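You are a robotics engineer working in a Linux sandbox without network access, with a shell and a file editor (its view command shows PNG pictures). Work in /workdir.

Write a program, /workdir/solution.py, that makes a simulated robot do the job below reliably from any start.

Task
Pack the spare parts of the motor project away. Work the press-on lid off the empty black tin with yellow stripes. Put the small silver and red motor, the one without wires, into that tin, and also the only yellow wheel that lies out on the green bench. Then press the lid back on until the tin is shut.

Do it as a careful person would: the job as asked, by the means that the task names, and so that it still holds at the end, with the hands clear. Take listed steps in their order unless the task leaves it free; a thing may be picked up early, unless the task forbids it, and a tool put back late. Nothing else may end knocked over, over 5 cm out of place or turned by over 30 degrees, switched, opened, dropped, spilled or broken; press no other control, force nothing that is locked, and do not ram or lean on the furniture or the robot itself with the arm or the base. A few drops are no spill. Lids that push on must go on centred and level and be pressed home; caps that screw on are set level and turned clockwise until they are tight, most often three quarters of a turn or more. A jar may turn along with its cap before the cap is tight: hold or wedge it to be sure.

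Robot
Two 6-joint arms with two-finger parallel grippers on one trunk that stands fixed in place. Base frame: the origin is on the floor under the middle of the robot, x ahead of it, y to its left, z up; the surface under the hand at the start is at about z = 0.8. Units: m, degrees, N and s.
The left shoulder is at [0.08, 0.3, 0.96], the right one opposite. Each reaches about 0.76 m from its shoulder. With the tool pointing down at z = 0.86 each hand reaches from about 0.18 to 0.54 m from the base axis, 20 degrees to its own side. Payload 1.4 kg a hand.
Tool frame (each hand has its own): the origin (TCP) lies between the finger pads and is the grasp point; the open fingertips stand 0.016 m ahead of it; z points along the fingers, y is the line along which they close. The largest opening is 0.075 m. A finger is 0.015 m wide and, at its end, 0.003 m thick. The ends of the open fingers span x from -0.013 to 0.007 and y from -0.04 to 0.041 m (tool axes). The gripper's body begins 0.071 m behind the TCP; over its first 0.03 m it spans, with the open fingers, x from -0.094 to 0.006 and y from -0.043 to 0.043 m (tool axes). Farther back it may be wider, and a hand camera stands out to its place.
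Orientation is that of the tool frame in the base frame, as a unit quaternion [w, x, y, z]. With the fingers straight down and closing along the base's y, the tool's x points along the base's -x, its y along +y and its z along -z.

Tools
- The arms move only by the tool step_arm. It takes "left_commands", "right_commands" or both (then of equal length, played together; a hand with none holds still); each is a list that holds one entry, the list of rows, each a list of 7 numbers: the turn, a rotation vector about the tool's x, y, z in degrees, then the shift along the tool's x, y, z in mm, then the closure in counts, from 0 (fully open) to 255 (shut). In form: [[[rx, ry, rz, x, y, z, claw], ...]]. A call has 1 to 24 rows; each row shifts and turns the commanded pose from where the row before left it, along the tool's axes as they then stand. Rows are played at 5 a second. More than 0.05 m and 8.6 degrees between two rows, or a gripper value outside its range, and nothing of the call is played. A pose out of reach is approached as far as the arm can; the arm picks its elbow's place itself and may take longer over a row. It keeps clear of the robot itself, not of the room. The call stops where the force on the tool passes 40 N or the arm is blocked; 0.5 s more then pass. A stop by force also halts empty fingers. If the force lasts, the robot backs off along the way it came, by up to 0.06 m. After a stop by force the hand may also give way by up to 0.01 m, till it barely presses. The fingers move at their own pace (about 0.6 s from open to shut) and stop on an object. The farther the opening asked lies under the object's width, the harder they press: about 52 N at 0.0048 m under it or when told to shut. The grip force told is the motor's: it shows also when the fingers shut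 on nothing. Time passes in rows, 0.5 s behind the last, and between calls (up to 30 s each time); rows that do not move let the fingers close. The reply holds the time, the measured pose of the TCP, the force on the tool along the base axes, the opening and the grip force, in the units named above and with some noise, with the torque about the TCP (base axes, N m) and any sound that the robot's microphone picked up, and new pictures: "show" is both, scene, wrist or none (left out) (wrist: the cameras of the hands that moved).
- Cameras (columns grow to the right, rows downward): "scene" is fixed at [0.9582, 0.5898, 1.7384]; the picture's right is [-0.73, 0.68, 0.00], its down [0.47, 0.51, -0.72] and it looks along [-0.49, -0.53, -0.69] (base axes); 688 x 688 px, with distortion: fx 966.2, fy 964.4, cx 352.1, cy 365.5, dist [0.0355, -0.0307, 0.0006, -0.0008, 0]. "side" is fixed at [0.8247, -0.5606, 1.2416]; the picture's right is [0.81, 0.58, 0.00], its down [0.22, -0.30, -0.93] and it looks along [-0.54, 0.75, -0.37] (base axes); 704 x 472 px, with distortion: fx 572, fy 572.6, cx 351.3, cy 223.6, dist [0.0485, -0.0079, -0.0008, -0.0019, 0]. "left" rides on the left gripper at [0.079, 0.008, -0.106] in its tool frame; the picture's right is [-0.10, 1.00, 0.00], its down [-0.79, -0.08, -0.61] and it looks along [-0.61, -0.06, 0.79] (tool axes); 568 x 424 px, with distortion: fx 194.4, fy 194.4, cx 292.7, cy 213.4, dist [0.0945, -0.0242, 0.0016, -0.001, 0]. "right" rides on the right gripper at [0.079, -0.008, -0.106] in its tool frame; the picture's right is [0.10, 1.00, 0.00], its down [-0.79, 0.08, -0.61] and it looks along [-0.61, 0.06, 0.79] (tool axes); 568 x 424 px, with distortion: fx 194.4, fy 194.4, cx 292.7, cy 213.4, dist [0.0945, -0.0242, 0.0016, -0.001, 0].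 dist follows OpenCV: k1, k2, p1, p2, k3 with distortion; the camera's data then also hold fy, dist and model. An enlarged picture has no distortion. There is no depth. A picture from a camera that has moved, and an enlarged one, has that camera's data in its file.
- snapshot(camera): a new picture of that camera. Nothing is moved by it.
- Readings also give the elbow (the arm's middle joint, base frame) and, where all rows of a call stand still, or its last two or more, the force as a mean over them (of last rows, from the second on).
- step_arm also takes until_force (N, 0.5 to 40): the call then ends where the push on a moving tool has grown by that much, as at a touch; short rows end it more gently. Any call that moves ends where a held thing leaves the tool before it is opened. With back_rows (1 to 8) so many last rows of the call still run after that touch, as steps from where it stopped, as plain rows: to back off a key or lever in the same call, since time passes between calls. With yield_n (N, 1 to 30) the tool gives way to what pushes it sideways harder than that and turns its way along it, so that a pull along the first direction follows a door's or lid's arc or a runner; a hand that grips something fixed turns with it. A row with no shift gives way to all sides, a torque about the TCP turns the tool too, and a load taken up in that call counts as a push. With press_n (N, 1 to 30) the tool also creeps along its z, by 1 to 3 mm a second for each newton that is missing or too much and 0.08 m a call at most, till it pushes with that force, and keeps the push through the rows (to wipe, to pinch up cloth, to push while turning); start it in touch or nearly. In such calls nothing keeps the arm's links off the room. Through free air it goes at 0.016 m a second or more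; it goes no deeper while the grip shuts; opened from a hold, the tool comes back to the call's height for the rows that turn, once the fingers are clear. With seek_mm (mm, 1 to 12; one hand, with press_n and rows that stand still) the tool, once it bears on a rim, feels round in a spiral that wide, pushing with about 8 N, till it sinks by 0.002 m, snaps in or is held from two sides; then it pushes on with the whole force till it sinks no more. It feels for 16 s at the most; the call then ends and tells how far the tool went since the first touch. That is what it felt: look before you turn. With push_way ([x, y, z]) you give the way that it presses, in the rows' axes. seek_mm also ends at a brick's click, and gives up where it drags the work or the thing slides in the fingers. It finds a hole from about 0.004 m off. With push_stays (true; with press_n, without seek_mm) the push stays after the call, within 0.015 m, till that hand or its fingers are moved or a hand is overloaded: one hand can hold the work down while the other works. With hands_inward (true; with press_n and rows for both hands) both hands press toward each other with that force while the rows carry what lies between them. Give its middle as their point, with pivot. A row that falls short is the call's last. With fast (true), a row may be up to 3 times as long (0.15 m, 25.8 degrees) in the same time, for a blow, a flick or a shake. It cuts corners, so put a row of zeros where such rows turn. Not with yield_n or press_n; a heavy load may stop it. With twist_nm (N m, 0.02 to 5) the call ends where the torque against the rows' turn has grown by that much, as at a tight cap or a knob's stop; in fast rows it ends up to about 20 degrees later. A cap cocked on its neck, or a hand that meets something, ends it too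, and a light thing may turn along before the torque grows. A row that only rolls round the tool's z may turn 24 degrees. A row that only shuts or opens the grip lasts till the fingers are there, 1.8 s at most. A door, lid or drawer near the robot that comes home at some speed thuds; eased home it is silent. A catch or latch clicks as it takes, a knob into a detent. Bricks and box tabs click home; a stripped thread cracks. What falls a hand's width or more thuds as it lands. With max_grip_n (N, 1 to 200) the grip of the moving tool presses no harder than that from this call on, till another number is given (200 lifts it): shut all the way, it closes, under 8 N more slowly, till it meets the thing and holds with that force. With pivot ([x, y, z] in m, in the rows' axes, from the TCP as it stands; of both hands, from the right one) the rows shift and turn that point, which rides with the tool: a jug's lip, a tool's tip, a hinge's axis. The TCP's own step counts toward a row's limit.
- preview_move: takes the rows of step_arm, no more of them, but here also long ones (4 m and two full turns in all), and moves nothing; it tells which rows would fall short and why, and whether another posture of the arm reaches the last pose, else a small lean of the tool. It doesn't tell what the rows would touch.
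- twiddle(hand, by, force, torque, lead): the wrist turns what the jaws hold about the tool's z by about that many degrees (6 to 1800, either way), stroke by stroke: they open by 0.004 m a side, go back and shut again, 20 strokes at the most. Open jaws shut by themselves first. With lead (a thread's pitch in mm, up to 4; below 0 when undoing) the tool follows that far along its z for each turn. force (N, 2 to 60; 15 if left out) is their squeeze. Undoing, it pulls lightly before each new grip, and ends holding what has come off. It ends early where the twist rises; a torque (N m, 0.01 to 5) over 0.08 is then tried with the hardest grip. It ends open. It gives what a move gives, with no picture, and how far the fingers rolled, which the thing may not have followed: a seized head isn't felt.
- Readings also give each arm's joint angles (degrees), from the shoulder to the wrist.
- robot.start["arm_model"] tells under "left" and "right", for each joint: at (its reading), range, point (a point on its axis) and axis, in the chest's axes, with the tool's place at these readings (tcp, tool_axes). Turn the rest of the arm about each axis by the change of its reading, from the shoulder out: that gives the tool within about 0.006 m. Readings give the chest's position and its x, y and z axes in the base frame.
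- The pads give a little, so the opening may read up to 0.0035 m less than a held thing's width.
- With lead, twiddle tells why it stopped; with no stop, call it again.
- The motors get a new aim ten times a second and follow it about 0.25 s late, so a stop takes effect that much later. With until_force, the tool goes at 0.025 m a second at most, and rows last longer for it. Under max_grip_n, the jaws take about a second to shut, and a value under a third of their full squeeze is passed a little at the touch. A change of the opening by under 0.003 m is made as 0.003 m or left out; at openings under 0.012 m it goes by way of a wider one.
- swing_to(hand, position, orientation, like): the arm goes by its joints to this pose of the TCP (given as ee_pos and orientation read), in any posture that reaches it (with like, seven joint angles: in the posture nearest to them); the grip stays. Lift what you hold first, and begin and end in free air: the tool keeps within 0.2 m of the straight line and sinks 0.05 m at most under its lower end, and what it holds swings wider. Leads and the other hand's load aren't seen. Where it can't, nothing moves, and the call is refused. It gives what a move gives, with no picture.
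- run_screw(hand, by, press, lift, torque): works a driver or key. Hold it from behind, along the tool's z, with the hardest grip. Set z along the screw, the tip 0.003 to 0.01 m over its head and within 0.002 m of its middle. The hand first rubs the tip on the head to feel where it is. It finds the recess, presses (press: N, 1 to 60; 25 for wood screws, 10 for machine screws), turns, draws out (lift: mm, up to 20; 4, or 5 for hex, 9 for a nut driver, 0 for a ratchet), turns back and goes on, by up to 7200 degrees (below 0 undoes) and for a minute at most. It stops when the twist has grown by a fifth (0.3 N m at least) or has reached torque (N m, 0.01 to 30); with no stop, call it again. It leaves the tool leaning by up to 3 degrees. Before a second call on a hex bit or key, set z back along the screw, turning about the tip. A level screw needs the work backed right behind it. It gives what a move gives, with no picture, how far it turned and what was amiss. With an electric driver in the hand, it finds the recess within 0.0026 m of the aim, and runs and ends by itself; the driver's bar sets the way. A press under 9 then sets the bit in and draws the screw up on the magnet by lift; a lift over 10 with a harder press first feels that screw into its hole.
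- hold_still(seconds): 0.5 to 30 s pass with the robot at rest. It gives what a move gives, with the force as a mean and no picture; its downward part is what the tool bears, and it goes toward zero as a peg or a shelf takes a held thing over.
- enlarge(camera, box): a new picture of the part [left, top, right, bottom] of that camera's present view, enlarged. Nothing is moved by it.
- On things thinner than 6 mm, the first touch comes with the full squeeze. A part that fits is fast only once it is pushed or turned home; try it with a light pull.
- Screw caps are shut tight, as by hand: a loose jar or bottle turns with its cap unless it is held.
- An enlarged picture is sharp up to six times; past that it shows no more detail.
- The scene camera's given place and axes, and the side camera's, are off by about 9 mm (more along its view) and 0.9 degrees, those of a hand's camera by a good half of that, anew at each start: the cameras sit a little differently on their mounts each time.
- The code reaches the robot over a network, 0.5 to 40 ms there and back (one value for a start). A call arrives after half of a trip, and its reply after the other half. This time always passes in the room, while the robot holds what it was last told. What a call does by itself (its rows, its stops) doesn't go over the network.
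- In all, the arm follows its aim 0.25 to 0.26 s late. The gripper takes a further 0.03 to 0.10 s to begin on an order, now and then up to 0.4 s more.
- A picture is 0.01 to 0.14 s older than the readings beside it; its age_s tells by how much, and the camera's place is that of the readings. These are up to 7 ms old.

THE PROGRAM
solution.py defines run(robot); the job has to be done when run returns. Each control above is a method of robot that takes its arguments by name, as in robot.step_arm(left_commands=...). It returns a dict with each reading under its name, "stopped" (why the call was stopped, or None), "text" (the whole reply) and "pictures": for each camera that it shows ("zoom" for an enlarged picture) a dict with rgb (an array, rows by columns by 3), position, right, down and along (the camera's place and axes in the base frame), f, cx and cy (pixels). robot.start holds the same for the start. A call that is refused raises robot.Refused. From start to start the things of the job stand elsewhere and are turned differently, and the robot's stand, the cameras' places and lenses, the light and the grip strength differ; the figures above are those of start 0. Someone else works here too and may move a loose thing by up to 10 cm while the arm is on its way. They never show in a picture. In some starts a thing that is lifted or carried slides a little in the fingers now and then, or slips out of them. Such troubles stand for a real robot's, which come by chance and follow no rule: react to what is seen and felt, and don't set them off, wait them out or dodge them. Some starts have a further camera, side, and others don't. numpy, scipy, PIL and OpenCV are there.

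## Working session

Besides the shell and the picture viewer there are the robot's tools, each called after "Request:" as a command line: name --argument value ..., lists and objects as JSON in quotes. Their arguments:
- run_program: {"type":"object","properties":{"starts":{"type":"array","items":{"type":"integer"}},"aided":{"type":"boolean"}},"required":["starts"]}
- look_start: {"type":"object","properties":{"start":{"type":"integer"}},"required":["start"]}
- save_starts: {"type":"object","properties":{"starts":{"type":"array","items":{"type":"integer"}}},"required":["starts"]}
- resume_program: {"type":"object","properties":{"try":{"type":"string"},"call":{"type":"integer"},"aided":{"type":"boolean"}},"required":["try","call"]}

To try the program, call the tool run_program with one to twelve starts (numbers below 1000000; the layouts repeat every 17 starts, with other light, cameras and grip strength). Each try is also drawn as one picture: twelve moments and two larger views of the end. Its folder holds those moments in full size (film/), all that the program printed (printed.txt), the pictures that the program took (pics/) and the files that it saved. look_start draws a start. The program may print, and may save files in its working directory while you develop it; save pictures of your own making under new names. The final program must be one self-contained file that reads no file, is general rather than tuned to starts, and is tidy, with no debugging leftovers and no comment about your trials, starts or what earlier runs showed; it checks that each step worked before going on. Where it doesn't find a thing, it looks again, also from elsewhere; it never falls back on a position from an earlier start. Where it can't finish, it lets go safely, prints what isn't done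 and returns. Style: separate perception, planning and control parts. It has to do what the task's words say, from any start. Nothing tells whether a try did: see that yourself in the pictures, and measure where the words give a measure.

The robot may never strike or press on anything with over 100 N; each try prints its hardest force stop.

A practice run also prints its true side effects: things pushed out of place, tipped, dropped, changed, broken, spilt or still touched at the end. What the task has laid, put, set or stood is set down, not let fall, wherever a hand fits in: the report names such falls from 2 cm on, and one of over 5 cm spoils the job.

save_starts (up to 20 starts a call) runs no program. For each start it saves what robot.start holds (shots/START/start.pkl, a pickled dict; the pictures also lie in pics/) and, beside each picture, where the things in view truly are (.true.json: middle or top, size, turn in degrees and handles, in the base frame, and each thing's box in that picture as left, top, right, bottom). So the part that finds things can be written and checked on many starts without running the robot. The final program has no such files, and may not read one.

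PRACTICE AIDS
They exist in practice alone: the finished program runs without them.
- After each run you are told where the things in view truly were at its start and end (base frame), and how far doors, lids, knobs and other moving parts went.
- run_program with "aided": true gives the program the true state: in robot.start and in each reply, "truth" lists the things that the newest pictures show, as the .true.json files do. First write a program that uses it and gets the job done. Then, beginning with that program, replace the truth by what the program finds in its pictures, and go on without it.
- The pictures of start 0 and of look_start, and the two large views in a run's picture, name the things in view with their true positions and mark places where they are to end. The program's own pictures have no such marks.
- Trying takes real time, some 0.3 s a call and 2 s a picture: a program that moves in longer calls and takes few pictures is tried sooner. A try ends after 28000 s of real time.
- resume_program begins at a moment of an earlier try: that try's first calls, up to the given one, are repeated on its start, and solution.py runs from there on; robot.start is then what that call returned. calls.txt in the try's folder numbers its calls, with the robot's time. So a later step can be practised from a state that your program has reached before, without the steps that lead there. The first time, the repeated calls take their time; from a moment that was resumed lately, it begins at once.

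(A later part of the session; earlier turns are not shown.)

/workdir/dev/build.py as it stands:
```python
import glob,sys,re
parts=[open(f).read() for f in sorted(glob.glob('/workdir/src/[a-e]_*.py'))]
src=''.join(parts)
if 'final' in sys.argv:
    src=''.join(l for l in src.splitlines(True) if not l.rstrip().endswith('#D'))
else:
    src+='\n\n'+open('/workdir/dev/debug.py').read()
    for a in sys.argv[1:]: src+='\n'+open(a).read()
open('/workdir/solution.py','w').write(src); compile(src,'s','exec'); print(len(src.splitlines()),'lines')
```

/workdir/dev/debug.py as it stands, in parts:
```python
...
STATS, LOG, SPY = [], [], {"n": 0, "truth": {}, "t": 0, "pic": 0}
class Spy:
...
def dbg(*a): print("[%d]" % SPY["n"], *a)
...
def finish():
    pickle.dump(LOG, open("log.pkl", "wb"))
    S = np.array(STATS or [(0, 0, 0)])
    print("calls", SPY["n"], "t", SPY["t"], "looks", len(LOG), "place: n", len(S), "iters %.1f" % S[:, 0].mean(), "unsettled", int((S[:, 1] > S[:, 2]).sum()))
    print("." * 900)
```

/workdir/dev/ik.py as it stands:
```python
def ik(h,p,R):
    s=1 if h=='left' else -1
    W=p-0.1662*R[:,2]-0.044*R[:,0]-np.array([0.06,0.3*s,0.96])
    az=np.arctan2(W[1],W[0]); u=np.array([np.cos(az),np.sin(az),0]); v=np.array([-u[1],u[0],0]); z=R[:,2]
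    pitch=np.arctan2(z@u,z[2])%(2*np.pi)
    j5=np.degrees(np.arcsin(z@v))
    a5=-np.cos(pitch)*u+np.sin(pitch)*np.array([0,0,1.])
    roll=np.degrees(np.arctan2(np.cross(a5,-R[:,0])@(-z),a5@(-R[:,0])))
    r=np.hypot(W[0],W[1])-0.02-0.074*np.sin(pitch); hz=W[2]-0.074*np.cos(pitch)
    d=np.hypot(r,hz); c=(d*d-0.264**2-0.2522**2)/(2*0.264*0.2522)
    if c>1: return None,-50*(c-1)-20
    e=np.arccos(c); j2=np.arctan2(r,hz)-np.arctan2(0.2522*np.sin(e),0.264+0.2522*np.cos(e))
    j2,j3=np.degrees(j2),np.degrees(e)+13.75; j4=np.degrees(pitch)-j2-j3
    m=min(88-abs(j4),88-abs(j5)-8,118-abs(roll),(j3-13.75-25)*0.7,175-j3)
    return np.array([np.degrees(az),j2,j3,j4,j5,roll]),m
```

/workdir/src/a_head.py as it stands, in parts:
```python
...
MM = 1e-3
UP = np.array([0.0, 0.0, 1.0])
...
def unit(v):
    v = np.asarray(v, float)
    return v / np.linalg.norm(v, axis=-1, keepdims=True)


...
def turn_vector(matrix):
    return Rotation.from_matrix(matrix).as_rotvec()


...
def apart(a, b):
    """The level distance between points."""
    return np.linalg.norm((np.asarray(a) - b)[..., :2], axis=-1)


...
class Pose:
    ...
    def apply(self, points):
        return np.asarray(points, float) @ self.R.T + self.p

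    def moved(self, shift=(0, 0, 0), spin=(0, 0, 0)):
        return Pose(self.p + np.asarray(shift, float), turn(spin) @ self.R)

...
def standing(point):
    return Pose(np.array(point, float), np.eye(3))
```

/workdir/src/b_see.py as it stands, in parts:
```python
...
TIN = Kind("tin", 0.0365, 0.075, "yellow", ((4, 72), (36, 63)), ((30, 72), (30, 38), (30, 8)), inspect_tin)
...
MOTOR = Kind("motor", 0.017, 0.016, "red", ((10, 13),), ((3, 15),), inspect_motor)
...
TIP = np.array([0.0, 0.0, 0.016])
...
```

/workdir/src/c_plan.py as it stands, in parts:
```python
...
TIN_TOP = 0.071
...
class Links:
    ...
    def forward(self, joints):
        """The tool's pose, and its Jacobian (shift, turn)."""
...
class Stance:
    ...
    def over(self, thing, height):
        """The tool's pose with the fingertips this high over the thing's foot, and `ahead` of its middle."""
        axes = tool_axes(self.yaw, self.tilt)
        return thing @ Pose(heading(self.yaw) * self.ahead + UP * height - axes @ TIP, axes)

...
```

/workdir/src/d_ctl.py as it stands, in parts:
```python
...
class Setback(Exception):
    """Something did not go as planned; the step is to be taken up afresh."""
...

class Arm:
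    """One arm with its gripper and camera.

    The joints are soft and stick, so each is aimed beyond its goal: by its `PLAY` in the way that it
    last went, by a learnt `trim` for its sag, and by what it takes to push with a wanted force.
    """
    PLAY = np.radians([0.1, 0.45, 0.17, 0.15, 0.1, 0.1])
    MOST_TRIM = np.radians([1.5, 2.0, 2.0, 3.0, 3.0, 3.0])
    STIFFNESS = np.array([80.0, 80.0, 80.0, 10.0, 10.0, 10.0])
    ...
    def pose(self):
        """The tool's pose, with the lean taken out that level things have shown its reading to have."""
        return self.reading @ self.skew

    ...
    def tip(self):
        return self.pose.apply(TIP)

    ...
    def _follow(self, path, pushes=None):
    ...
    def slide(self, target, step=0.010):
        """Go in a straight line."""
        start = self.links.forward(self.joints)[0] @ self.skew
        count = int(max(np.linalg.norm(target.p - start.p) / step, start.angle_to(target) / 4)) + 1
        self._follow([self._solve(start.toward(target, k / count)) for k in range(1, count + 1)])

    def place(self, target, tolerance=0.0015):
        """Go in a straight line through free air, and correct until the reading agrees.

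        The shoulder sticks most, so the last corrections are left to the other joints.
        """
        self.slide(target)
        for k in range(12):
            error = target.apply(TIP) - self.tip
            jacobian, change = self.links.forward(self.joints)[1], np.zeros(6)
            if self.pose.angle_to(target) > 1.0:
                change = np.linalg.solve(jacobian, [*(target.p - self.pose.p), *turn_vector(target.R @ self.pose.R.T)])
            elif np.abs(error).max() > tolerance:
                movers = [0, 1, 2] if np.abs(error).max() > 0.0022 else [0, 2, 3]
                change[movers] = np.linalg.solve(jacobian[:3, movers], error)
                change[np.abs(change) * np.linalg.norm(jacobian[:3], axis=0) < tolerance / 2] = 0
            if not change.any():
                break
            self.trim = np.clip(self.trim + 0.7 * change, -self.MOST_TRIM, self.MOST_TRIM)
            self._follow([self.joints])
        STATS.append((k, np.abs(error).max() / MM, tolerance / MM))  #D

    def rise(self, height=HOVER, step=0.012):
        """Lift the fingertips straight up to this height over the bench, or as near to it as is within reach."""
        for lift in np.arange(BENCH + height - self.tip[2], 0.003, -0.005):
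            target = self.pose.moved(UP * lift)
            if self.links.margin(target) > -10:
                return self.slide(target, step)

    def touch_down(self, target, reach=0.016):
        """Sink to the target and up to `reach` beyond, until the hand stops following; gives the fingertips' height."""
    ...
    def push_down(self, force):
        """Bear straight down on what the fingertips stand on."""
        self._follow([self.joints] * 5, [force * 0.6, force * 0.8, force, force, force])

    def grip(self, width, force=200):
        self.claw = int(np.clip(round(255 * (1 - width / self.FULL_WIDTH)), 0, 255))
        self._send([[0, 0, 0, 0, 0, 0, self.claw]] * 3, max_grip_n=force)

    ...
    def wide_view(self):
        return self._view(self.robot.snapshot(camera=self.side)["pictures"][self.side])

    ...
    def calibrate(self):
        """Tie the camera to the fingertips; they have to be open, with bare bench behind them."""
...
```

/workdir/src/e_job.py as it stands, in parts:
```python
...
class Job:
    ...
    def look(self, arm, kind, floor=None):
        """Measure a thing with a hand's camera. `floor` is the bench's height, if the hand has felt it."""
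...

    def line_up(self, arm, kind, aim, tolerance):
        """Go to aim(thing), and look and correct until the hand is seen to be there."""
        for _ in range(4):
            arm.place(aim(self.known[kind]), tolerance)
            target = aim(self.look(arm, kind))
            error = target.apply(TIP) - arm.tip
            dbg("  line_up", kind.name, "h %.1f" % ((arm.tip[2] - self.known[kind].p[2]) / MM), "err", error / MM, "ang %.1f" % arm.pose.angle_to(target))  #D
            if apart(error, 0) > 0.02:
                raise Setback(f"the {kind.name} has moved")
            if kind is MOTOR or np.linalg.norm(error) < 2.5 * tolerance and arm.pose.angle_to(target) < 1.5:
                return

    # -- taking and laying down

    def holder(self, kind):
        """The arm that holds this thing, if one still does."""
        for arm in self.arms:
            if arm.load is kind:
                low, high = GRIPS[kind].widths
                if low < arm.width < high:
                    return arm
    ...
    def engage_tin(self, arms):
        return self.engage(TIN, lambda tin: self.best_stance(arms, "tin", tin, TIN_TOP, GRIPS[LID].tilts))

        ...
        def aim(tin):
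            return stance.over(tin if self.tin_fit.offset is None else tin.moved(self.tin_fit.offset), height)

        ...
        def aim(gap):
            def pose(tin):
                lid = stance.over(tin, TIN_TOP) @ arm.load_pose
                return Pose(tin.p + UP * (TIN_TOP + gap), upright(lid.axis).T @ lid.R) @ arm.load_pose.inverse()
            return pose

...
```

```bash
cd /workdir; for r in 013_start0 014_start0 015_start0 016_start0 016_start4 017_start0 018_start0 019_start4 020_start0 020_start4; do echo "--- $r"; grep -v '^\.\.\.' runs/$r/printed.txt | cut -c1-170 | tail -22; done
```

```text
--- 013_start0
2 74 [-57.67 138.59  72.61] 4.2 {'rim': 0.96, 'band': 1.0, 'foot': 0.94, 'flank': 0.83, 'dot': 1.0, 'lid': 0.0} [4.9 0.3 0.7]
2 70 [-55.64 140.08  67.86] 4.2 {'rim': 0.97, 'band': 1.0, 'foot': 0.97, 'flank': 0.83, 'dot': 1.0, 'lid': 0.0} [-0.4 -0.8 -0.4]
w 0.0572 [-55.7  140.04  68.38]
w 0.0572 [-42.92 188.19  75.27]
w 0.0569 [-42.37 188.75  78.17]
w 0.0572 [-40.59 189.45  81.48]
w 0.0
2 [-0.6 -0.7 -2.1] [-4.2 -1.6 -1.7] 0.0 H [-2.3 -2.6 11.1] [-28.3 -21.2 -38.2] [('empty', [0.473, 0.038, 0.835], 0), ('lid', [0.473, 0.038, 0.873], 0)] 
4 [7.63 1.65 0.18] [-5.2 -3.5  6.1] 0.0 H [-2.2 -3.2 10.8] [-28.3 -21.1 -38.2] [('empty', [0.473, 0.038, 0.835], 0), ('lid', [0.473, 0.038, 0.873], 0)] 
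6 [6.5 1.9 0.4] [-5.3 -3.5  6.1] 0.0 H [-2.7 -1.4 10.3] [-28.3 -21.1 -38.2] [('empty', [0.473, 0.038, 0.835], 0), ('lid', [0.473, 0.038, 0.873], 0)] 
8 [ 6.73  1.74 -0.17] [-7.6 -6.9 11.1] 0.0 H [-2.4 -0.9 11.4] [-28.3 -21.1 -38.2] [('empty', [0.473, 0.038, 0.835], 0), ('lid', [0.473, 0.038, 0.873], 0)] 
10 [4.6 1.8 0. ] [-7.6 -6.9 11.1] 0.0 H [-2.4 -1.8 10.6] [-28.3 -21.1 -38.2] [('empty', [0.473, 0.038, 0.835], 0), ('lid', [0.473, 0.038, 0.873], 0)] 
12 [ 7.88  1.63 -0.22] [-10.  -11.   17.3] 0.0 H [-2.1 -1.6 10.6] [-28.3 -21.1 -38.2] [('empty', [0.473, 0.038, 0.835], 0), ('lid', [0.473, 0.038, 0.873], 0)] 
14 [5.5 1.  0.4] [-10.  -11.   17.3] 0.0 H [-1.9 -1.9 11.3] [-28.3 -21.1 -38.2] [('empty', [0.473, 0.038, 0.835], 0), ('lid', [0.473, 0.038, 0.873], 0)] 
16 [6.94 1.91 0.21] [-13.4 -14.8  25.9] 0.0 H [-2.3 -1.6 10.6] [-28.3 -21.1 -38.2] [('empty', [0.473, 0.038, 0.835], 0), ('lid', [0.473, 0.038, 0.873], 0)] 
0
right_finger_force: 37.8
right_joint angles: [28.0, 28.6, 0.0, 117.7, -6.3, 58.5, -25.3]
right_elbow: [0.189, -0.231, 1.192]
left joints allow a turn about the tool's z of: [0.0, -60.0]
chest position: [0.0001, -0.0001, 0.9601]
chest axes: [[1.0, 0.0, 0.0002], [0.0, 1.0, 0.0], [-0.0002, 0.0, 1.0]]
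--- 014_start0
left_width: 0.0749
left_fi
18 98 [ 4.8  17.61 98.08] 4.2 {'rim': 0.85, 'dot': 1.0} [-3.1  0.5  0.5]
8 88 [ 1.66  6.8  88.13] 4.2 {'rim': 0.86, 'dot': 1.0} [-3.6  1.4 -1.7]
2 80 [ 0.3   1.43 80.73] 4.1 {'rim': 0.84, 'dot': 1.0} [ 4.8 -0.8  0.6]
2 74 [ 0.05  1.51 74.6 ] 3.9 {'rim': 0.84, 'dot': 1.0} [ 4.1 -0.6  1.6]
2 70 [-0.28  1.12 68.52] 4.2 {'rim': 0.8, 'dot': 1.0} [ 5.7 -1.8  0. ]
w 0.0706 [ 0.72  1.3  68.38]
w 0.0706 [ 1.46  1.38 69.54]
w 0.0706 [ 1.9   1.28 70.77]
w 0.0706 [ 1.84  1.47 71.39]
w 0.0684
2 [-1.56  0.56 -1.46] [-0.2 -1.4  4.2] 0.0684 H [-1.9 -1.5 13.2] [-2.9 -0.3 -6. ] [('empty', [0.457, 0.015, 0.835], 0), ('lid', [0.457, 0.014, 0.879], 1)] 
4 [ 8.57 -1.21 -1.06] [-0.2 -4.5  9.7] 0.0684 H [-2.6 -1.4 14.7] [-2.9 -0.3 -6. ] [('empty', [0.457, 0.015, 0.835], 0), ('lid', [0.457, 0.011, 0.885], 2)] 
6 [ 5.39 -0.73 -1.22] [ 0.3 -7.1 20.3] 0.0684 H [-1.5 -1.2 14.3] [-2.9 -0.3 -6. ] [('empty', [0.457, 0.015, 0.835], 0), ('lid', [0.457, 0.007, 0.896], 4)] 
8 [-0.29 -0.03 -2.75] [ 0.8 -8.6 28.8] 0.0684 H [-2.4 -1.5 15.4] [-2.9 -0.3 -6. ] [('empty', [0.457, 0.015, 0.835], 0), ('lid', [0.457, 0.005, 0.905], 5)] 
ight_finger_force: 51.5
right_joint angles: [29.1, 30.5, 0.0, 116.7, -17.2, 56.2, -24.7]
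right_elbow: [0.1951, -0.2251, 1.1869]
left joints allow a turn about the tool's z of: [50.0, -30.0]
chest position: [-0.0, -0.0001, 0.9601]
chest axes: [[1.0, 0.0, 0.0003], [0.0, 1.0, 0.0], [-0.0003, 0.0, 1.0]]
--- 015_start0
5 0.0691 4.7 [-0.8  0.2  0.5] [ 0.46  0.07 -0.14] [('empty', [0.457, 0.015, 0.836], 0), ('lid', [0.457, 0.015, 0.873], 0)]  []
12 0.0691 9.3 [-0.6  0.4  0.7] [-0.58  0.19 -0.02] [('empty', [0.457, 0.015, 0.836], 0), ('lid', [0.457, 0.015, 0.873], 0)]  []
20 0.0688 19.2 [-0.4  0.6  0.7] [-0.84 -0.07 -0.08] [('empty', [0.457, 0.015, 0.836], 0), ('lid', [0.457, 0.015, 0.873], 0)]  []
30 0.0688 30.4 [-0.5  0.4  0.8] [ 0.37 -0.05  0.17] [('empty', [0.457, 0.015, 0.836], 0), ('lid', [0.457, 0.015, 0.873], 0)]  []
40 0.0688 30.5 [-0.5  0.5  0.8] [-0.01 -0.05 -0.13] [('empty', [0.457, 0.015, 0.836], 0), ('lid', [0.457, 0.015, 0.873], 0)]  []
200 0.0684 50.7 [-0.3  0.6  0.8] [-2.26  0.41 -0.16] [('empty', [0.457, 0.015, 0.836], 0), ('lid', [0.457, 0.015, 0.873], 0)]  []
up 0.0684 50.4 [-0.6  0.1  4.9] [-1.34  0.57 -1.94] [('empty', [0.457, 0.015, 0.835], 0), ('lid', [0.457, 0.015, 0.877], 0)]  []
up 0.0684 50.7 [-1.3  0.2  6.1] [-0.68  0.45 -2.2 ] [('empty', [0.457, 0.015, 0.835], 0), ('lid', [0.456, 0.015, 0.878], 1)]  []
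up 0.0684 50.4 [-1.7  0.  10. ] [ 2.41  0.02 -1.95] [('empty', [0.457, 0.015, 0.835], 0), ('lid', [0.456, 0.016, 0.882], 0)]  []
up 0.0684 50.4 [-1.7  0.  12.4] [-0.43  0.23 -2.69] [('empty', [0.457, 0.015, 0.835], 0), ('lid', [0.456, 0.016, 0.885], 1)]  []
up 0.0684 50.6 [-1.1 -0.2 17.7] [-1.44  0.3  -2.53] [('empty', [0.457, 0.015, 0.835], 0), ('lid', [0.457, 0.015, 0.89], 0)]  []
--- 016_start0
Traceback (most recent call last):
  File "solution.py", line 445, in run
    L.travel(at_tin(tin,yaw,tl,tip,[0,0,120])); tin=L.see_tin(tin)
    ~~~~~~~~^^^^^^^^^^^^^^^^^^^^^^^^^^^^^^^^^^
  File "solution.py", line 396, in travel
    a=ik(s.h,s.cmd.p,s.cmd.R)[0]; b=ik(s.h,t.p,t.R)[0]; n=int(max(np.abs(b-a).max()/4,np.linalg.norm(t.p-s.cmd.p)/0.025))+1
                                                                         ~^~
TypeError: unsupported operand type(s) for -: 'NoneType' and 'float'
--- 016_start4
[-0.51  0.88 71.6 ]
12 0.0696 13.6 [ 0.6  0.  -1.2] [-0.5   0.36  0.28] [('empty', [0.389, 0.058, 0.835], 0), ('lid', [0.389, 0.058, 0.873], 0)] 
up 0.069 11.6 [-2.6  2.6  3.9] [-5.57  3.67 -5.04] [('empty', [0.387, 0.06, 0.84], 1), ('lid', [0.387, 0.06, 0.877], 1)] 
200 0.0684 55.1 [-2.3  2.2  3.8] [-1.01  0.8  -3.42] [('empty', [0.387, 0.059, 0.84], 1), ('lid', [0.388, 0.059, 0.877], 1)] 
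--- 017_start0
time_s: 56.0
left_ee_pos: [0.464, 0.0228, 0.9055]
left_orientation: [-0.296, -0.549, 0.762, -0.176]
left_ft_force: [2.6, -0.6, -1.4]
left_mean force: [4.22, -0.73, -1.76]
left_wrist_torque: [0.07, -0.01, -0.01]
left_width: 0.0684
left_finger_force: 50.6
left_joint angles: [17.7, 54.9, 0.0, 56.6, 73.4, 50.0, 87.4]
left_elbow: [0.285, 0.2281, 1.1119]
right_ee_pos: [0.4448, 0.0028, 0.8431]
right_orientation: [0.399, -0.502, 0.715, 0.28]
right_ft_force: [-1.7, -1.9, 11.4]
right_mean force: [-1.58, -1.72, 10.76]
right_wrist_torque: [0.01, -0.09, -0.04]
right_width: 0.0706
right_finger_force: 30.8
right_joint angles: [29.1, 30.4, 0.0, 116.8, -17.8, 56.0, -24.6]
right_elbow: [0.194, -0.2251, 1.1879]
left joints allow a turn about the tool's z of: [50.0, -30.0]
chest position: [-0.0, -0.0001, 0.9601]
chest axes: [[1.0, 0.0, 0.0002], [0.0, 1.0, 0.0], [-0.0002, 0.0, 1.0]]
--- 018_start0
grip 0.0691 [ 0.4  0.  -1.1] [-2.85  0.82 -0.24] [-2.6 -1.1  1.2] [[0.456, 0.015, 0.836], [0.456, 0.015, 0.873]] 
first up 0.0688 [0.9 3.6 3.3] [ 6.7 -1.2 -3.3] [-2.6 -1.8  0.7] [[0.456, 0.019, 0.839], [0.456, 0.018, 0.877]] 
down 0.0688 [ 0.4  2.2 -0.9] [2.5 0.6 0.5] [-1.5 -1.8  1.1] [[0.456, 0.018, 0.836], [0.456, 0.018, 0.874]] 
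full up 0.0684 [ 0.   1.5 10. ] [ 5.2 -0.6 -2.4] [-2.1 -1.1  0.6] [[0.456, 0.018, 0.835], [0.456, 0.018, 0.884]] 
down 0.0684 [1.8 0.4 0.4] [ 0.4  0.3 -0.7] [-1.6 -0.7  1.6] [[0.456, 0.018, 0.835], [0.458, 0.017, 0.875]] 
held 0.0684 [1.1 0.1 1. ] [ 1.    0.03 -0.65] [-0.5 -0.6  1.7] [[0.458, 0.017, 0.836], [0.457, 0.017, 0.876]] 
after 8 up 0.0684 [ 1.1  0.3 11.2] [ 0.3 -0.3 -1.8] [-2.8 -0.7  1.3] [[0.458, 0.017, 0.835], [0.457, 0.017, 0.886]] 
down 0.0684 [ 3.2 -0.4  3.4] [-0.7  0.4  0.4] [-1.9 -1.3  1.5] [[0.458, 0.017, 0.835], [0.46, 0.016, 0.878]] 
held 0.0684 [ 3.2 -0.4  3.4] [-0.49  0.37  0.04] [-2.8 -1.3  1.6] [[0.458, 0.017, 0.836], [0.459, 0.016, 0.878]] 
after 30 up 0.0684 [ 1.   0.3 12.3] [-2.4 -0.1 -1.7] [-1.  -1.3  0.6] [[0.458, 0.017, 0.835], [0.457, 0.017, 0.887]] 
down 0.0684 [ 2.8 -0.2  3.7] [-3.4  1.7 -0.2] [-1.3 -0.5  1.3] [[0.458, 0.017, 0.835], [0.459, 0.016, 0.879]] 
held 0.0684 [ 3.  -0.1  3.8] [-0.48  0.27 -0.05] [-1.8 -0.3  0.6] [[0.458, 0.017, 0.836], [0.459, 0.016, 0.879]] 
after 200 up 0.0684 [ 0.5  0.9 11.3] [-1.6  0.4 -2.4] [-0.7 -0.7  1.1] [[0.458, 0.017, 0.835], [0.456, 0.017, 0.886]] 
down 0.0684 [2.3 0.4 2.8] [ 4.1 -0.7  0.9] [-2.  -1.2  0.9] [[0.458, 0.017, 0.835], [0.458, 0.016, 0.878]] 
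--- 019_start4
20 0.0693 15.8 [ 0.2 -0.3 -1.4] [-0.2   0.18  0.26] [([0.389, 0.058, 0.835], 0), ([0.389, 0.058, 0.873], 0)] 
 up 0.069 16.0 [-2.3  2.1  8.4] [-4.89  3.17 -4.93] [([0.387, 0.059, 0.844], 1), ([0.387, 0.059, 0.882], 1)] 
 down 0.069 16.3 [-0.3 -0.2 -1.6] [ 1.6 -1.9  0.6] [([0.39, 0.056, 0.836], 0), ([0.39, 0.056, 0.873], 0)] 
35 0.0687 32.2 [-0.4 -0.3 -1.6] [-0.56  0.04 -0.25] [([0.39, 0.056, 0.835], 0), ([0.39, 0.056, 0.873], 0)] 
 up 0.0687 32.7 [-3.3  1.6  7.4] [-0.12 -0.05 -3.84] [([0.386, 0.059, 0.844], 1), ([0.387, 0.059, 0.882], 1)] 
 down 0.0687 32.6 [-0.8  0.3 -1.8] [ 1.4 -1.6  0. ] [([0.389, 0.056, 0.835], 0), ([0.389, 0.056, 0.873], 0)] 
200 0.0684 54.9 [-0.7  0.4 -1.9] [ 3.   -2.51  0.87] [([0.389, 0.056, 0.835], 0), ([0.389, 0.056, 0.873], 0)] 
 up 0.0684 54.5 [-3.6  2.3  6.1] [-2.71  1.73 -5.22] [([0.385, 0.059, 0.843], 1), ([0.386, 0.059, 0.881], 1)] 
 down 0.0684 54.9 [-1.6  0.6 -1.8] [ 1.6 -1.6  0.6] [([0.389, 0.057, 0.835], 0), ([0.389, 0.057, 0.873], 0)] 
200 0.0684 55.1 [-1.6  0.6 -1.8] [ 1.79 -1.79  0.55] [([0.389, 0.057, 0.835], 0), ([0.389, 0.057, 0.873], 0)] 
 up 0.0684 54.5 [-3.6  2.2  6.2] [-2.99  1.89 -4.94] [([0.386, 0.059, 0.843], 1), ([0.386, 0.059, 0.881], 1)] 
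 down 0.0684 54.8 [-1.   0.6 -2. ] [ 3.4 -2.2  1.2] [([0.389, 0.057, 0.836], 0), ([0.389, 0.057, 0.873], 0)] 
--- 020_start0
74.5 [-0.46 -0.41 74.05]
TEXT 
   0.0688 up 0.0 [ 0.9  1.8 15. ] [ 2.9 -1.3  0.8] [([0.453, 0.013, 0.835], 0), ([0.453, 0.013, 0.873], 0)] 
73.5 [ 1.05  2.19 71.39]
   0.0691 up 0.0684 [-1.   0.4 13.9] [-4.13  2.49 -3.33] [([0.454, 0.014, 0.835], 0), ([0.453, 0.015, 0.887], 1)] 
RELEASED
--- 020_start4
74.5 [-1.07  0.45 75.  ]
73.5 [ 0.1   0.03 73.92]
TEXT 
72.5 [-0.61  0.51 72.42]
TEXT 
71.5 [ 1.05 -0.63 71.73]
TEXT 
70.5 [-0.99 -0.46 69.77]
   0.0696 up 0.0684 [-2.7  0.4  9.6] [-1.11  0.77 -2.68] [([0.386, 0.038, 0.835], 0), ([0.382, 0.039, 0.882], 1)] 
RELEASED
```

```bash
cd /workdir; for i in 11 12; do echo "--- e$i"; cat dev/e$i.py; done | cut -c1-260; cat dev/s2.py dev/s3.py | cut -c1-240; for r in 021_start0 022_start0 023_start4 024_start4; do echo "--- $r"; grep -v '^\.\.\.' runs/$r/printed.txt | cut -c1-170 | tail -24; done
```

```text
--- e11
def run(robot):
    T=np.array(truth(robot.start,'empty wax polish tin')['centre']); tin=Pose(np.array([T[0],T[1],0.8]),np.eye(3))
    L=Arm(robot,'left'); L.calibrate(); tip=[0,0,16]; out=[]
    L.go(L.cmd.moved([0,0,0.05])); yaw=-40
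    def gap():
        t=dict((a,b) for a,b,c in tr(L.r)); return round((t['lid'][2]-0.8)*1000),round((t['empty'][2]-0.8)*1000)
    for tl,zs in ((20,(72,71,70,69,68)),(5,(72,71,70,69,68,67)),(32,(71.5,70.5,69.5,68.5))):
      L.travel(at_tin(tin,yaw,tl,tip,[0,0,110])); tin=L.see_tin(tin)
      for z in (92,80):
        L.to(at_tin(tin,yaw,tl,tip,[0,0,z]),tol=0.001,n=7); tin=L.see_tin(tin)
      for z in zs:
        L.to(at_tin(tin,yaw,tl,tip,[0,0,z]),tol=0.0005,n=8); tin=L.see_tin(tin)
        p0=L.pose; c=L.cmd; xyz=upright(UP)@(tin.inverse()@p0).apply([0,0,.016])/MM
        L.go(c,75,hold=4,max_grip_n=12); w=L.width; z1=(L.pose.p-p0.p)[2]/MM; s='%d %s w12 %.1f dz %.1f %s'%(tl,xyz.round(1),w/MM,z1,L.r.get('heard',''))
        if w>0.066:
            L.go(c,255,hold=4,max_grip_n=200,show='scene'); s+=' | full %.1f dz %.1f %s %s'%(L.width/MM,(L.pose.p-p0.p)[2]/MM,gap(),L.r.get('heard',''))
            L.go(L.cmd,0,hold=2,show='scene'); s+=' | open %s %s'%(gap(),L.r.get('heard',''))
            if gap()[0]<75:
                L.go(L.cmd,255,hold=4); L.go(L.cmd.moved([0,0,0.018]),hold=1,show='scene'); g=gap(); s+=' | lift %.1f %s %s'%(L.width/MM,g,L.r.get('heard',''))
                L.settle(p0.moved([0,0,0.001]),tol=0.001); L.go(L.cmd,0,hold=2,show='scene')
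            if gap()[0]>=75:
                L.go(p0.moved([0,0,0.02])); L.go(L.cmd,255,hold=3); L.to(p0.moved([0,0,0.007]),tol=0.001)
                L.go(loaded('left',p0.moved([0,0,0.002]),[0,0,-27]),hold=1,step=0.01); s+=' | press %s'%L.r.get('heard','')
                L.go(p0.moved([0,0,0.02])); L.go(L.cmd,0,hold=3)
        else: L.go(L.cmd,0,hold=2)
        print(s); tin=L.see_tin(tin)
      L.go(L.cmd.moved([0,0,0.03]))
--- e12
def run(robot):
    L=Arm(robot,'left'); tin=Pose(np.array([0.42,0.05,0.8]),np.eye(3))
    t=at_tin(tin,-40,20,[0,0,16],[0,0,130]); L.go(L.cmd.moved([0,0,0.05])); L.travel(t)
    q0=ik('left',t.p,t.R)[0]; amp=np.array([1.6,1.6,1.6,4,4,4]); log=[]
    seq=list(np.arange(0,1.01,0.1))+list(np.arange(0.9,-1.01,-0.1))+list(np.arange(-0.9,0.61,0.1))+[-1,0,1,0,-1,0,1,0]
    for a in seq:
        L.go(fk('left',q0+a*amp)[0]); log.append([a*amp,ik('left',L.pose.p,L.pose.R)[0]-q0,np.array(L.r['left_joint angles'])[[0,1,3,4,5,6]]])
    pickle.dump(log,open('log.pkl','wb'))
from geo import *
exec(open('/workdir/dev/ik.py').read())
print(ik('right',np.array([0.4504, -0.2498, 0.9976]),toolR(40,45)),ik('right',np.array([0.4332,-0.0986,0.929]),toolR(-42,-15)))
A=hand(71);B=hand(75)
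def Hpose(yaw,t,s):
    R=toolR(0,t); P=(A-[0,0,16])@R.T; h=max(14,12-P[:,2].min()); 
    return h,P+[s*np.sign(t),0,h]
tins=[(0.455,0.015),(0.416,-0.048),(0.468,0.175),(0.398,0.161),(0.393,-0.05),(0.338,0.078),(0.377,0.163),(0.481,0.085),(0.436,-0.019)]
fam={}
for tH,s in ((-45,5),(-50,5),(-55,5),(55,-8),(60,-8)):
    h,P=Hpose(0,tH,s); T=cKDTree(P)
    for tL in (-43,-25,-10,0,10,20,35,50):
        cl={}
        for d in range(-180,180,15):
            Q=(B-[0,0,16])@toolR(d,tL).T+[0,0,72]
            c=T.query(Q,distance_upper_bound=40)[0].min()
            if c>=7: cl[d]=int(min(c,40))
        if cl:
            res=[]
            for t in tins:
                best=(-99,)
                for H,L in (('right','left'),('left','right')):
                    for y in range(-180,180,5):
                        R=toolR(y,tH); mH=ik(H,np.array([*t,0.8+h/1000])-0.016*R[:,2],R)[1]
                        if mH<best[0]: continue
                        for d in cl:
                            R=toolR(y+d,tL); m=min(mH,ik(L,np.array([*t,0.872])-0.016*R[:,2],R)[1])
                            if m>best[0]: best=(int(m),L[0],d)
                res.append(best)
            print('tH',tH,'h',int(h),'tL',tL,{k:v for k,v in cl.items() if k>=0 or k==-180},'\n      ',' '.join('%d%s%d'%b for b in res))
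from geo import *
exec(open('/workdir/dev/ik.py').read())
A=hand(71);B=hand(75)
tins=[(0.455,0.015),(0.416,-0.048),(0.468,0.175),(0.398,0.161),(0.393,-0.05),(0.338,0.078),(0.377,0.163),(0.481,0.085),(0.436,-0.019)]
for tH in (-35,-45,-55):
    R=toolR(0,tH); P=(A-[0,0,16])@R.T; h=max(16,10-P[:,2].min()); P=P+[-5,0,h]; T=cKDTree(P)
    for tL in (-43,-35,-25,-15):
        cl={}
        for d in range(-180,180,10):
            Q=(B-[0,0,16])@toolR(d,tL).T+[0,0,72]
            c=T.query(Q,distance_upper_bound=60)[0].min()
            if c>=10: cl[d]=int(min(c,60))
        res=[]
        for t in tins:
            best=(-99,'',0,0)
            for H,L in (('right','left'),('left','right')):
                for y in range(-180,180,5):
                    R=toolR(y,tH); mH=ik(H,np.array([*t,0.8+h/1000])-0.016*R[:,2],R)[1]
                    if mH<best[0]: continue
                    for d in cl:
                        R=toolR(y+d,tL); m=min(mH,ik(L,np.array([*t,0.872])-0.016*R[:,2],R)[1])
                        if m>best[0]: best=(int(m),L[0],d,y)
            res.append(best)
        print('tH',tH,'h',int(h),'tL',tL,{k:v for k,v in cl.items() if k>=0 or k==-180},'\n      ',' '.join('%d%s%d/%d'%b for b in res))
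--- 021_start0
near 0.0684 [ 1.5 -0.4 -8.1] [-3.88  2.44 -1.39] [([0.454, 0.014, 0.835], 0), ([0.454, 0.014, 0.879], 1)] None []
down 0.0684 [  3.9  -2.1 -14. ] [ 6.82 -4.8   3.38] [([0.454, 0.014, 0.835], 0), ([0.457, 0.012, 0.874], 1)] None []
open 0.0749 [  4.2  -2.5 -13.7] [-2.68  1.7  -1.61] [([0.454, 0.014, 0.835], 0), ([0.457, 0.012, 0.873], 0)] None []
2 0.0 [  3.7  -2.8 -10.6] [ 4.43 -2.55  3.31] [([0.454, 0.014, 0.835], 0), ([0.457, 0.012, 0.873], 0)] None []
4 0.0 [  3.8  -2.7 -11.1] [ 5.03 -3.25  4.84] [([0.454, 0.014, 0.835], 0), ([0.457, 0.012, 0.873], 0)] None []
7 0.0 [  3.8  -2.  -11.8] [-0.5  -0.05  6.2 ] [([0.454, 0.014, 0.835], 0), ([0.457, 0.012, 0.873], 0)] None []
10 0.0 [  3.4  -2.1 -12.3] [ 2.7  -1.23 10.17] [([0.454, 0.014, 0.835], 0), ([0.457, 0.012, 0.873], 0)] None []
14 0.0 [  3.8  -1.1 -12.6] [-2.87  1.64 11.86] [([0.454, 0.014, 0.835], 0), ([0.457, 0.012, 0.873], 0)] None []
18 0.0 [  3.7  -0.6 -13.1] [-1.23  0.23 16.52] [([0.454, 0.014, 0.835], 0), ([0.457, 0.012, 0.873], 0)] None []
22 0.0 [  3.5  -0.5 -13.7] [ 0.05 -0.33 20.66] [([0.454, 0.014, 0.835], 0), ([0.457, 0.012, 0.873], 0)] None []
26 0.0 [  1.7   0.4 -15.9] [-2.36  1.46 23.01] [([0.454, 0.014, 0.835], 0), ([0.457, 0.012, 0.873], 0)] None []
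30 0.0 [  0.6   1.5 -20.4] [-0.22  0.49 26.51] [([0.454, 0.014, 0.835], 0), ([0.457, 0.012, 0.873], 0)] None []
34 0.0 [  0.4   2.4 -21.1] [-1.67  0.85 29.48] [([0.454, 0.014, 0.835], 0), ([0.457, 0.012, 0.873], 0)] None []
test 0.0706 [-2.2  2.4 -8.1] [-7.48  5.06 -4.65] [([0.447, 0.019, 0.842], 3), ([0.451, 0.017, 0.879], 3)] None []
--- 022_start0
down 0.0684 [  0.9  -0.4 -12.7] [-3.83  2.81  0.66] [([0.454, 0.014, 0.835], 0), ([0.454, 0.014, 0.875], 0)] None [] 
open 0.0749 [  1.3  -0.7 -12.8] [-0.69  0.4   1.01] [([0.454, 0.014, 0.835], 0), ([0.454, 0.014, 0.875], 0)] None [] 
3 0.0 [ 0.9 -1.  -8.8] [-0.73  0.62  2.07] [([0.454, 0.014, 0.835], 0), ([0.453, 0.014, 0.875], 0)] None [] 
7 0.0 [ 0.9 -0.8 -9.5] [-1.29  0.55  5.36] [([0.454, 0.014, 0.835], 0), ([0.453, 0.014, 0.874], 0)] None [] 
12 0.0 [  1.5   0.6 -10.3] [-0.76  0.26 10.6 ] [([0.454, 0.014, 0.835], 0), ([0.454, 0.014, 0.874], 0)] None [] 
18 0.0 [  0.8   0.4 -12.2] [ 0.45 -0.44 16.04] [([0.454, 0.014, 0.835], 0), ([0.454, 0.014, 0.873], 0)] None [('heard', 'snap')] 
24 0.0 [  0.3   0.7 -13. ] [-2.32  2.23 20.41] [([0.454, 0.014, 0.835], 0), ([0.454, 0.014, 0.873], 0)] None [] 
30 0.0 [ -2.3   2.3 -18.9] [-1.84  1.65 25.62] [([0.454, 0.014, 0.835], 0), ([0.454, 0.014, 0.873], 0)] None [] 
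TEXT 
36 0.0 [  2.3  -2.2 -10.4] [ 2.18 -1.55 32.62] [([0.454, 0.014, 0.835], 0), ([0.454, 0.014, 0.873], 0)] stopped in row 3 (left hand): the arm was blocked (hand on somethi
TEXT 
test 0.0608 [ 0.3 -0.7 -0.1] [ 1.42 -0.72 -1.68] [([0.452, 0.014, 0.835], 0), ([0.452, 0.014, 0.873], 0)] stopped in row 3 (left hand): the held thing left the tool; the 
--- 023_start4
TEXT 
20 [ 0.3  0.2 71. ] w12 52.5 dz 4.4 
20 [ 0.8  0.8 70. ] w12 69.6 dz 0.0  | full 68.4 dz 0.6 (74, 36) pop | open (73, 35) snap | lift 68.4 (86, 35)  | press snap
20 [-0.7  0.5 69.8] w12 69.3 dz 0.0  | full 68.4 dz 2.9 (76, 35) pop | open (75, 35)  | press snap
20 [-0.1  1.1 68.6] w12 70.5 dz 0.0  | full 70.2 dz 0.1 (73, 36)  | open (73, 35)  | lift 68.4 (89, 35) pop
20 [ 0.2  1.  68.7] w12 54.6 dz 1.9 
5 [-0.1 -0.4 72.2] w12 53.7 dz -0.1 
5 [ 0.2  0.7 70.9] w12 54.0 dz 0.1 
5 [-10.1   6.8  80.6] w12 52.8 dz 3.4 
5 [ 1.3 -4.4 63. ] w12 53.7 dz -0.3 
5 [-5.   0.8 72.2] w12 54.0 dz -1.0 
5 [-0.1 -1.8 65.8] w12 54.0 dz -0.4 
32 [ 5.5 -3.6 69.5] w12 51.9 dz 0.7 
32 [ 3.5 -6.  66.8] w12 52.8 dz 0.7 
32 [-1.2 -0.9 70.6] w12 52.5 dz -0.9 
32 [-1.7  4.7 67.6] w12 53.7 dz -0.5 
--- 024_start4
```

```bash
cd /workdir; python3 - <<'E'
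D='src/d_ctl.py'
s=open(D).read()
a=s.index('    def place(self'); b=s.index('    def rise(self')
s=s[:a]+'''    def miss(self, target):
        """What the fingertips lack to the target, as shifts and turns along the grip, across it and upward; and those axes."""
        across = unit(target.R[:, 1] * [1, 1, 0])
        axes = np.kron(np.eye(2), [np.cross(across, UP), across, UP])
        return axes @ [*(target.apply(TIP) - self.tip), *turn_vector(target.R @ self.pose.R.T)], axes

    def place(self, target, tolerance):
        """Go in a straight line through free air, and correct until the reading agrees.

        The shoulder sticks most, so the last corrections are left to the other joints.
        """
        self.slide(target)
        for k in range(12):
            error, axes = self.miss(target)
            if np.all(np.abs(error) < tolerance):
                break
            jacobian = self.links.forward(self.joints)[1]
            jacobian[:3] += np.cross(jacobian[3:].T, target.R @ TIP).T
            effect = axes @ jacobian / tolerance[:, None]
            for stays in (1, []):
                usable = effect.copy()
                usable[:, stays] = 0
                change = np.linalg.lstsq(usable, error / tolerance, rcond=None)[0]
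                if np.abs(usable @ change - error / tolerance).max() < 0.7:
                    break
            change[np.abs(effect * change).max(0) < 0.4] = 0
            self.trim = np.clip(self.trim + 0.7 * change, -self.MOST_TRIM, self.MOST_TRIM)
            self._follow([self.joints])
        STATS.append((k, np.abs(self.miss(target)[0] / tolerance).max(), 1))  #D

'''+s[b:]
s=s.replace('''class Arm:''','''def within(along, across, up, roll=1.0):
    """How closely a hand is to be placed: mm along the grip, across it and upward, and degrees between its fingers' heights."""
    return np.array([along * MM, across * MM, up * MM, *np.radians([roll, 1.3, 1.5])])


class Arm:''')
open(D,'w').write(s)
J='src/e_job.py'
s=open(J).read()
a=s.index('    def line_up(self'); b=s.index('    # -- taking and laying down')
s=s[:a]+'''    def line_up(self, arm, kind, aim, tolerance):
        """Go to aim(thing), and look and correct until the hand is seen to be there."""
        for _ in range(4):
            arm.place(aim(self.known[kind]), tolerance)
            error, _ = arm.miss(aim(self.look(arm, kind)))
            dbg("  line_up", kind.name, "h %.1f" % ((arm.tip[2] - self.known[kind].p[2]) / MM), "err", (error[:3] / MM).round(1), np.degrees(error[3:]).round(1))  #D
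            if apart(error, 0) > 0.02:
                raise Setback(f"the {kind.name} has moved")
            if kind is MOTOR or np.all(np.abs(error) < 2 * tolerance):
                return

'''+s[b:]
open(J,'w').write(s)
E
cat > dev/x2.py <<'E'
def gap(arm):
    arm.robot.snapshot(camera='scene') if False else None
    T=SPY['truth']; return round((T['lid']['centre'][2]-0.8)*1000),round((T['empty wax polish tin']['centre'][2]-0.8)*1000)
def run(robot):
    robot=Spy(robot); job=Job(robot)
    for arm in job.arms: arm.calibrate()
    job.known[TIN]=standing([*SPY['truth'].get('empty wax polish tin',next(t for t in robot.start['truth'] if t['name']=='empty wax polish tin'))['centre'][:2],0.8])
    arm,st=job.engage_tin(job.arms)
    def down():
        job.line_up(arm,TIN,lambda t:st.over(t,0.094),within(2,2,3))
        job.line_up(arm,TIN,lambda t:st.over(t,0.081),within(1,0.7,1.5,0.5))
    down(); misses=0
    for h in np.arange(68.0,73.1,0.5):
        job.line_up(arm,TIN,lambda t:st.over(t,h*MM),within(0.8,0.8,0.3,0.3))
        tin,grasp=job.known[TIN],arm.pose; e,_=arm.miss(st.over(tin,h*MM))
        s='TRY %.1f eff %.2f roll %.2f'%(h,h-e[2]/MM+e[0]/MM*np.tan(np.radians(st.tilt)),np.degrees(e[3])); arm.sounds=''
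        arm.grip(0.063,12); s+=' | w12 %.1f %s'%(arm.width/MM,arm.sounds)
        if arm.width<0.066:
            print(s); break
        arm.slide(grasp.moved(UP*0.008),0.004); s+=' | up %.1f %.1f %s'%((arm.pose.p-grasp.p)[2]/MM,arm.width/MM,arm.sounds)
        arm.grip(0.063,200); s+=' | full %.1f F %.0f %s'%(arm.width/MM,arm.reply[arm.side+'_finger_force'],arm.sounds)
        if 'pop' in arm.sounds:
            arm.slide(grasp.moved(UP*0.014),0.004); arm.wide_view(); g=gap(arm); s+=' | lift %s %s'%(g,arm.sounds)
        else: g=(0,0)
        free=g[0]-g[1]>42
        arm.place(grasp.moved(UP*(0.003 if free else 0.0015)),within(0.6,0.6,1)); arm.grip(0.075); s+=' | open %s'%arm.sounds
        if free:
            arm.slide(grasp.moved(UP*0.02)); arm.sounds=''; job.look(arm,TIN); s+=' off %s'%(job.tin_fit.offset,)
            arm.grip(0,30); st.ahead=0.004
            arm.place(st.over(job.known[TIN],TIN_TOP+0.013),within(1,1,2)); arm.touch_down(st.over(job.known[TIN],TIN_TOP+0.009))
            for force in (12,18,24,30,34):
                arm.push_down(force)
                if 'snap' in arm.sounds: break
            s+=' | press %d %s'%(force,arm.sounds); ok='snap' in arm.sounds
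            arm.push_down(0); arm.rise(TIN_TOP+0.03); arm.grip(0.075); st.ahead=0
            if not ok: print(s); break
            down()
        print(s)
    arm.rise(); finish()
E
python3 dev/build.py dev/x2.py
```

```text
1443 lines
```

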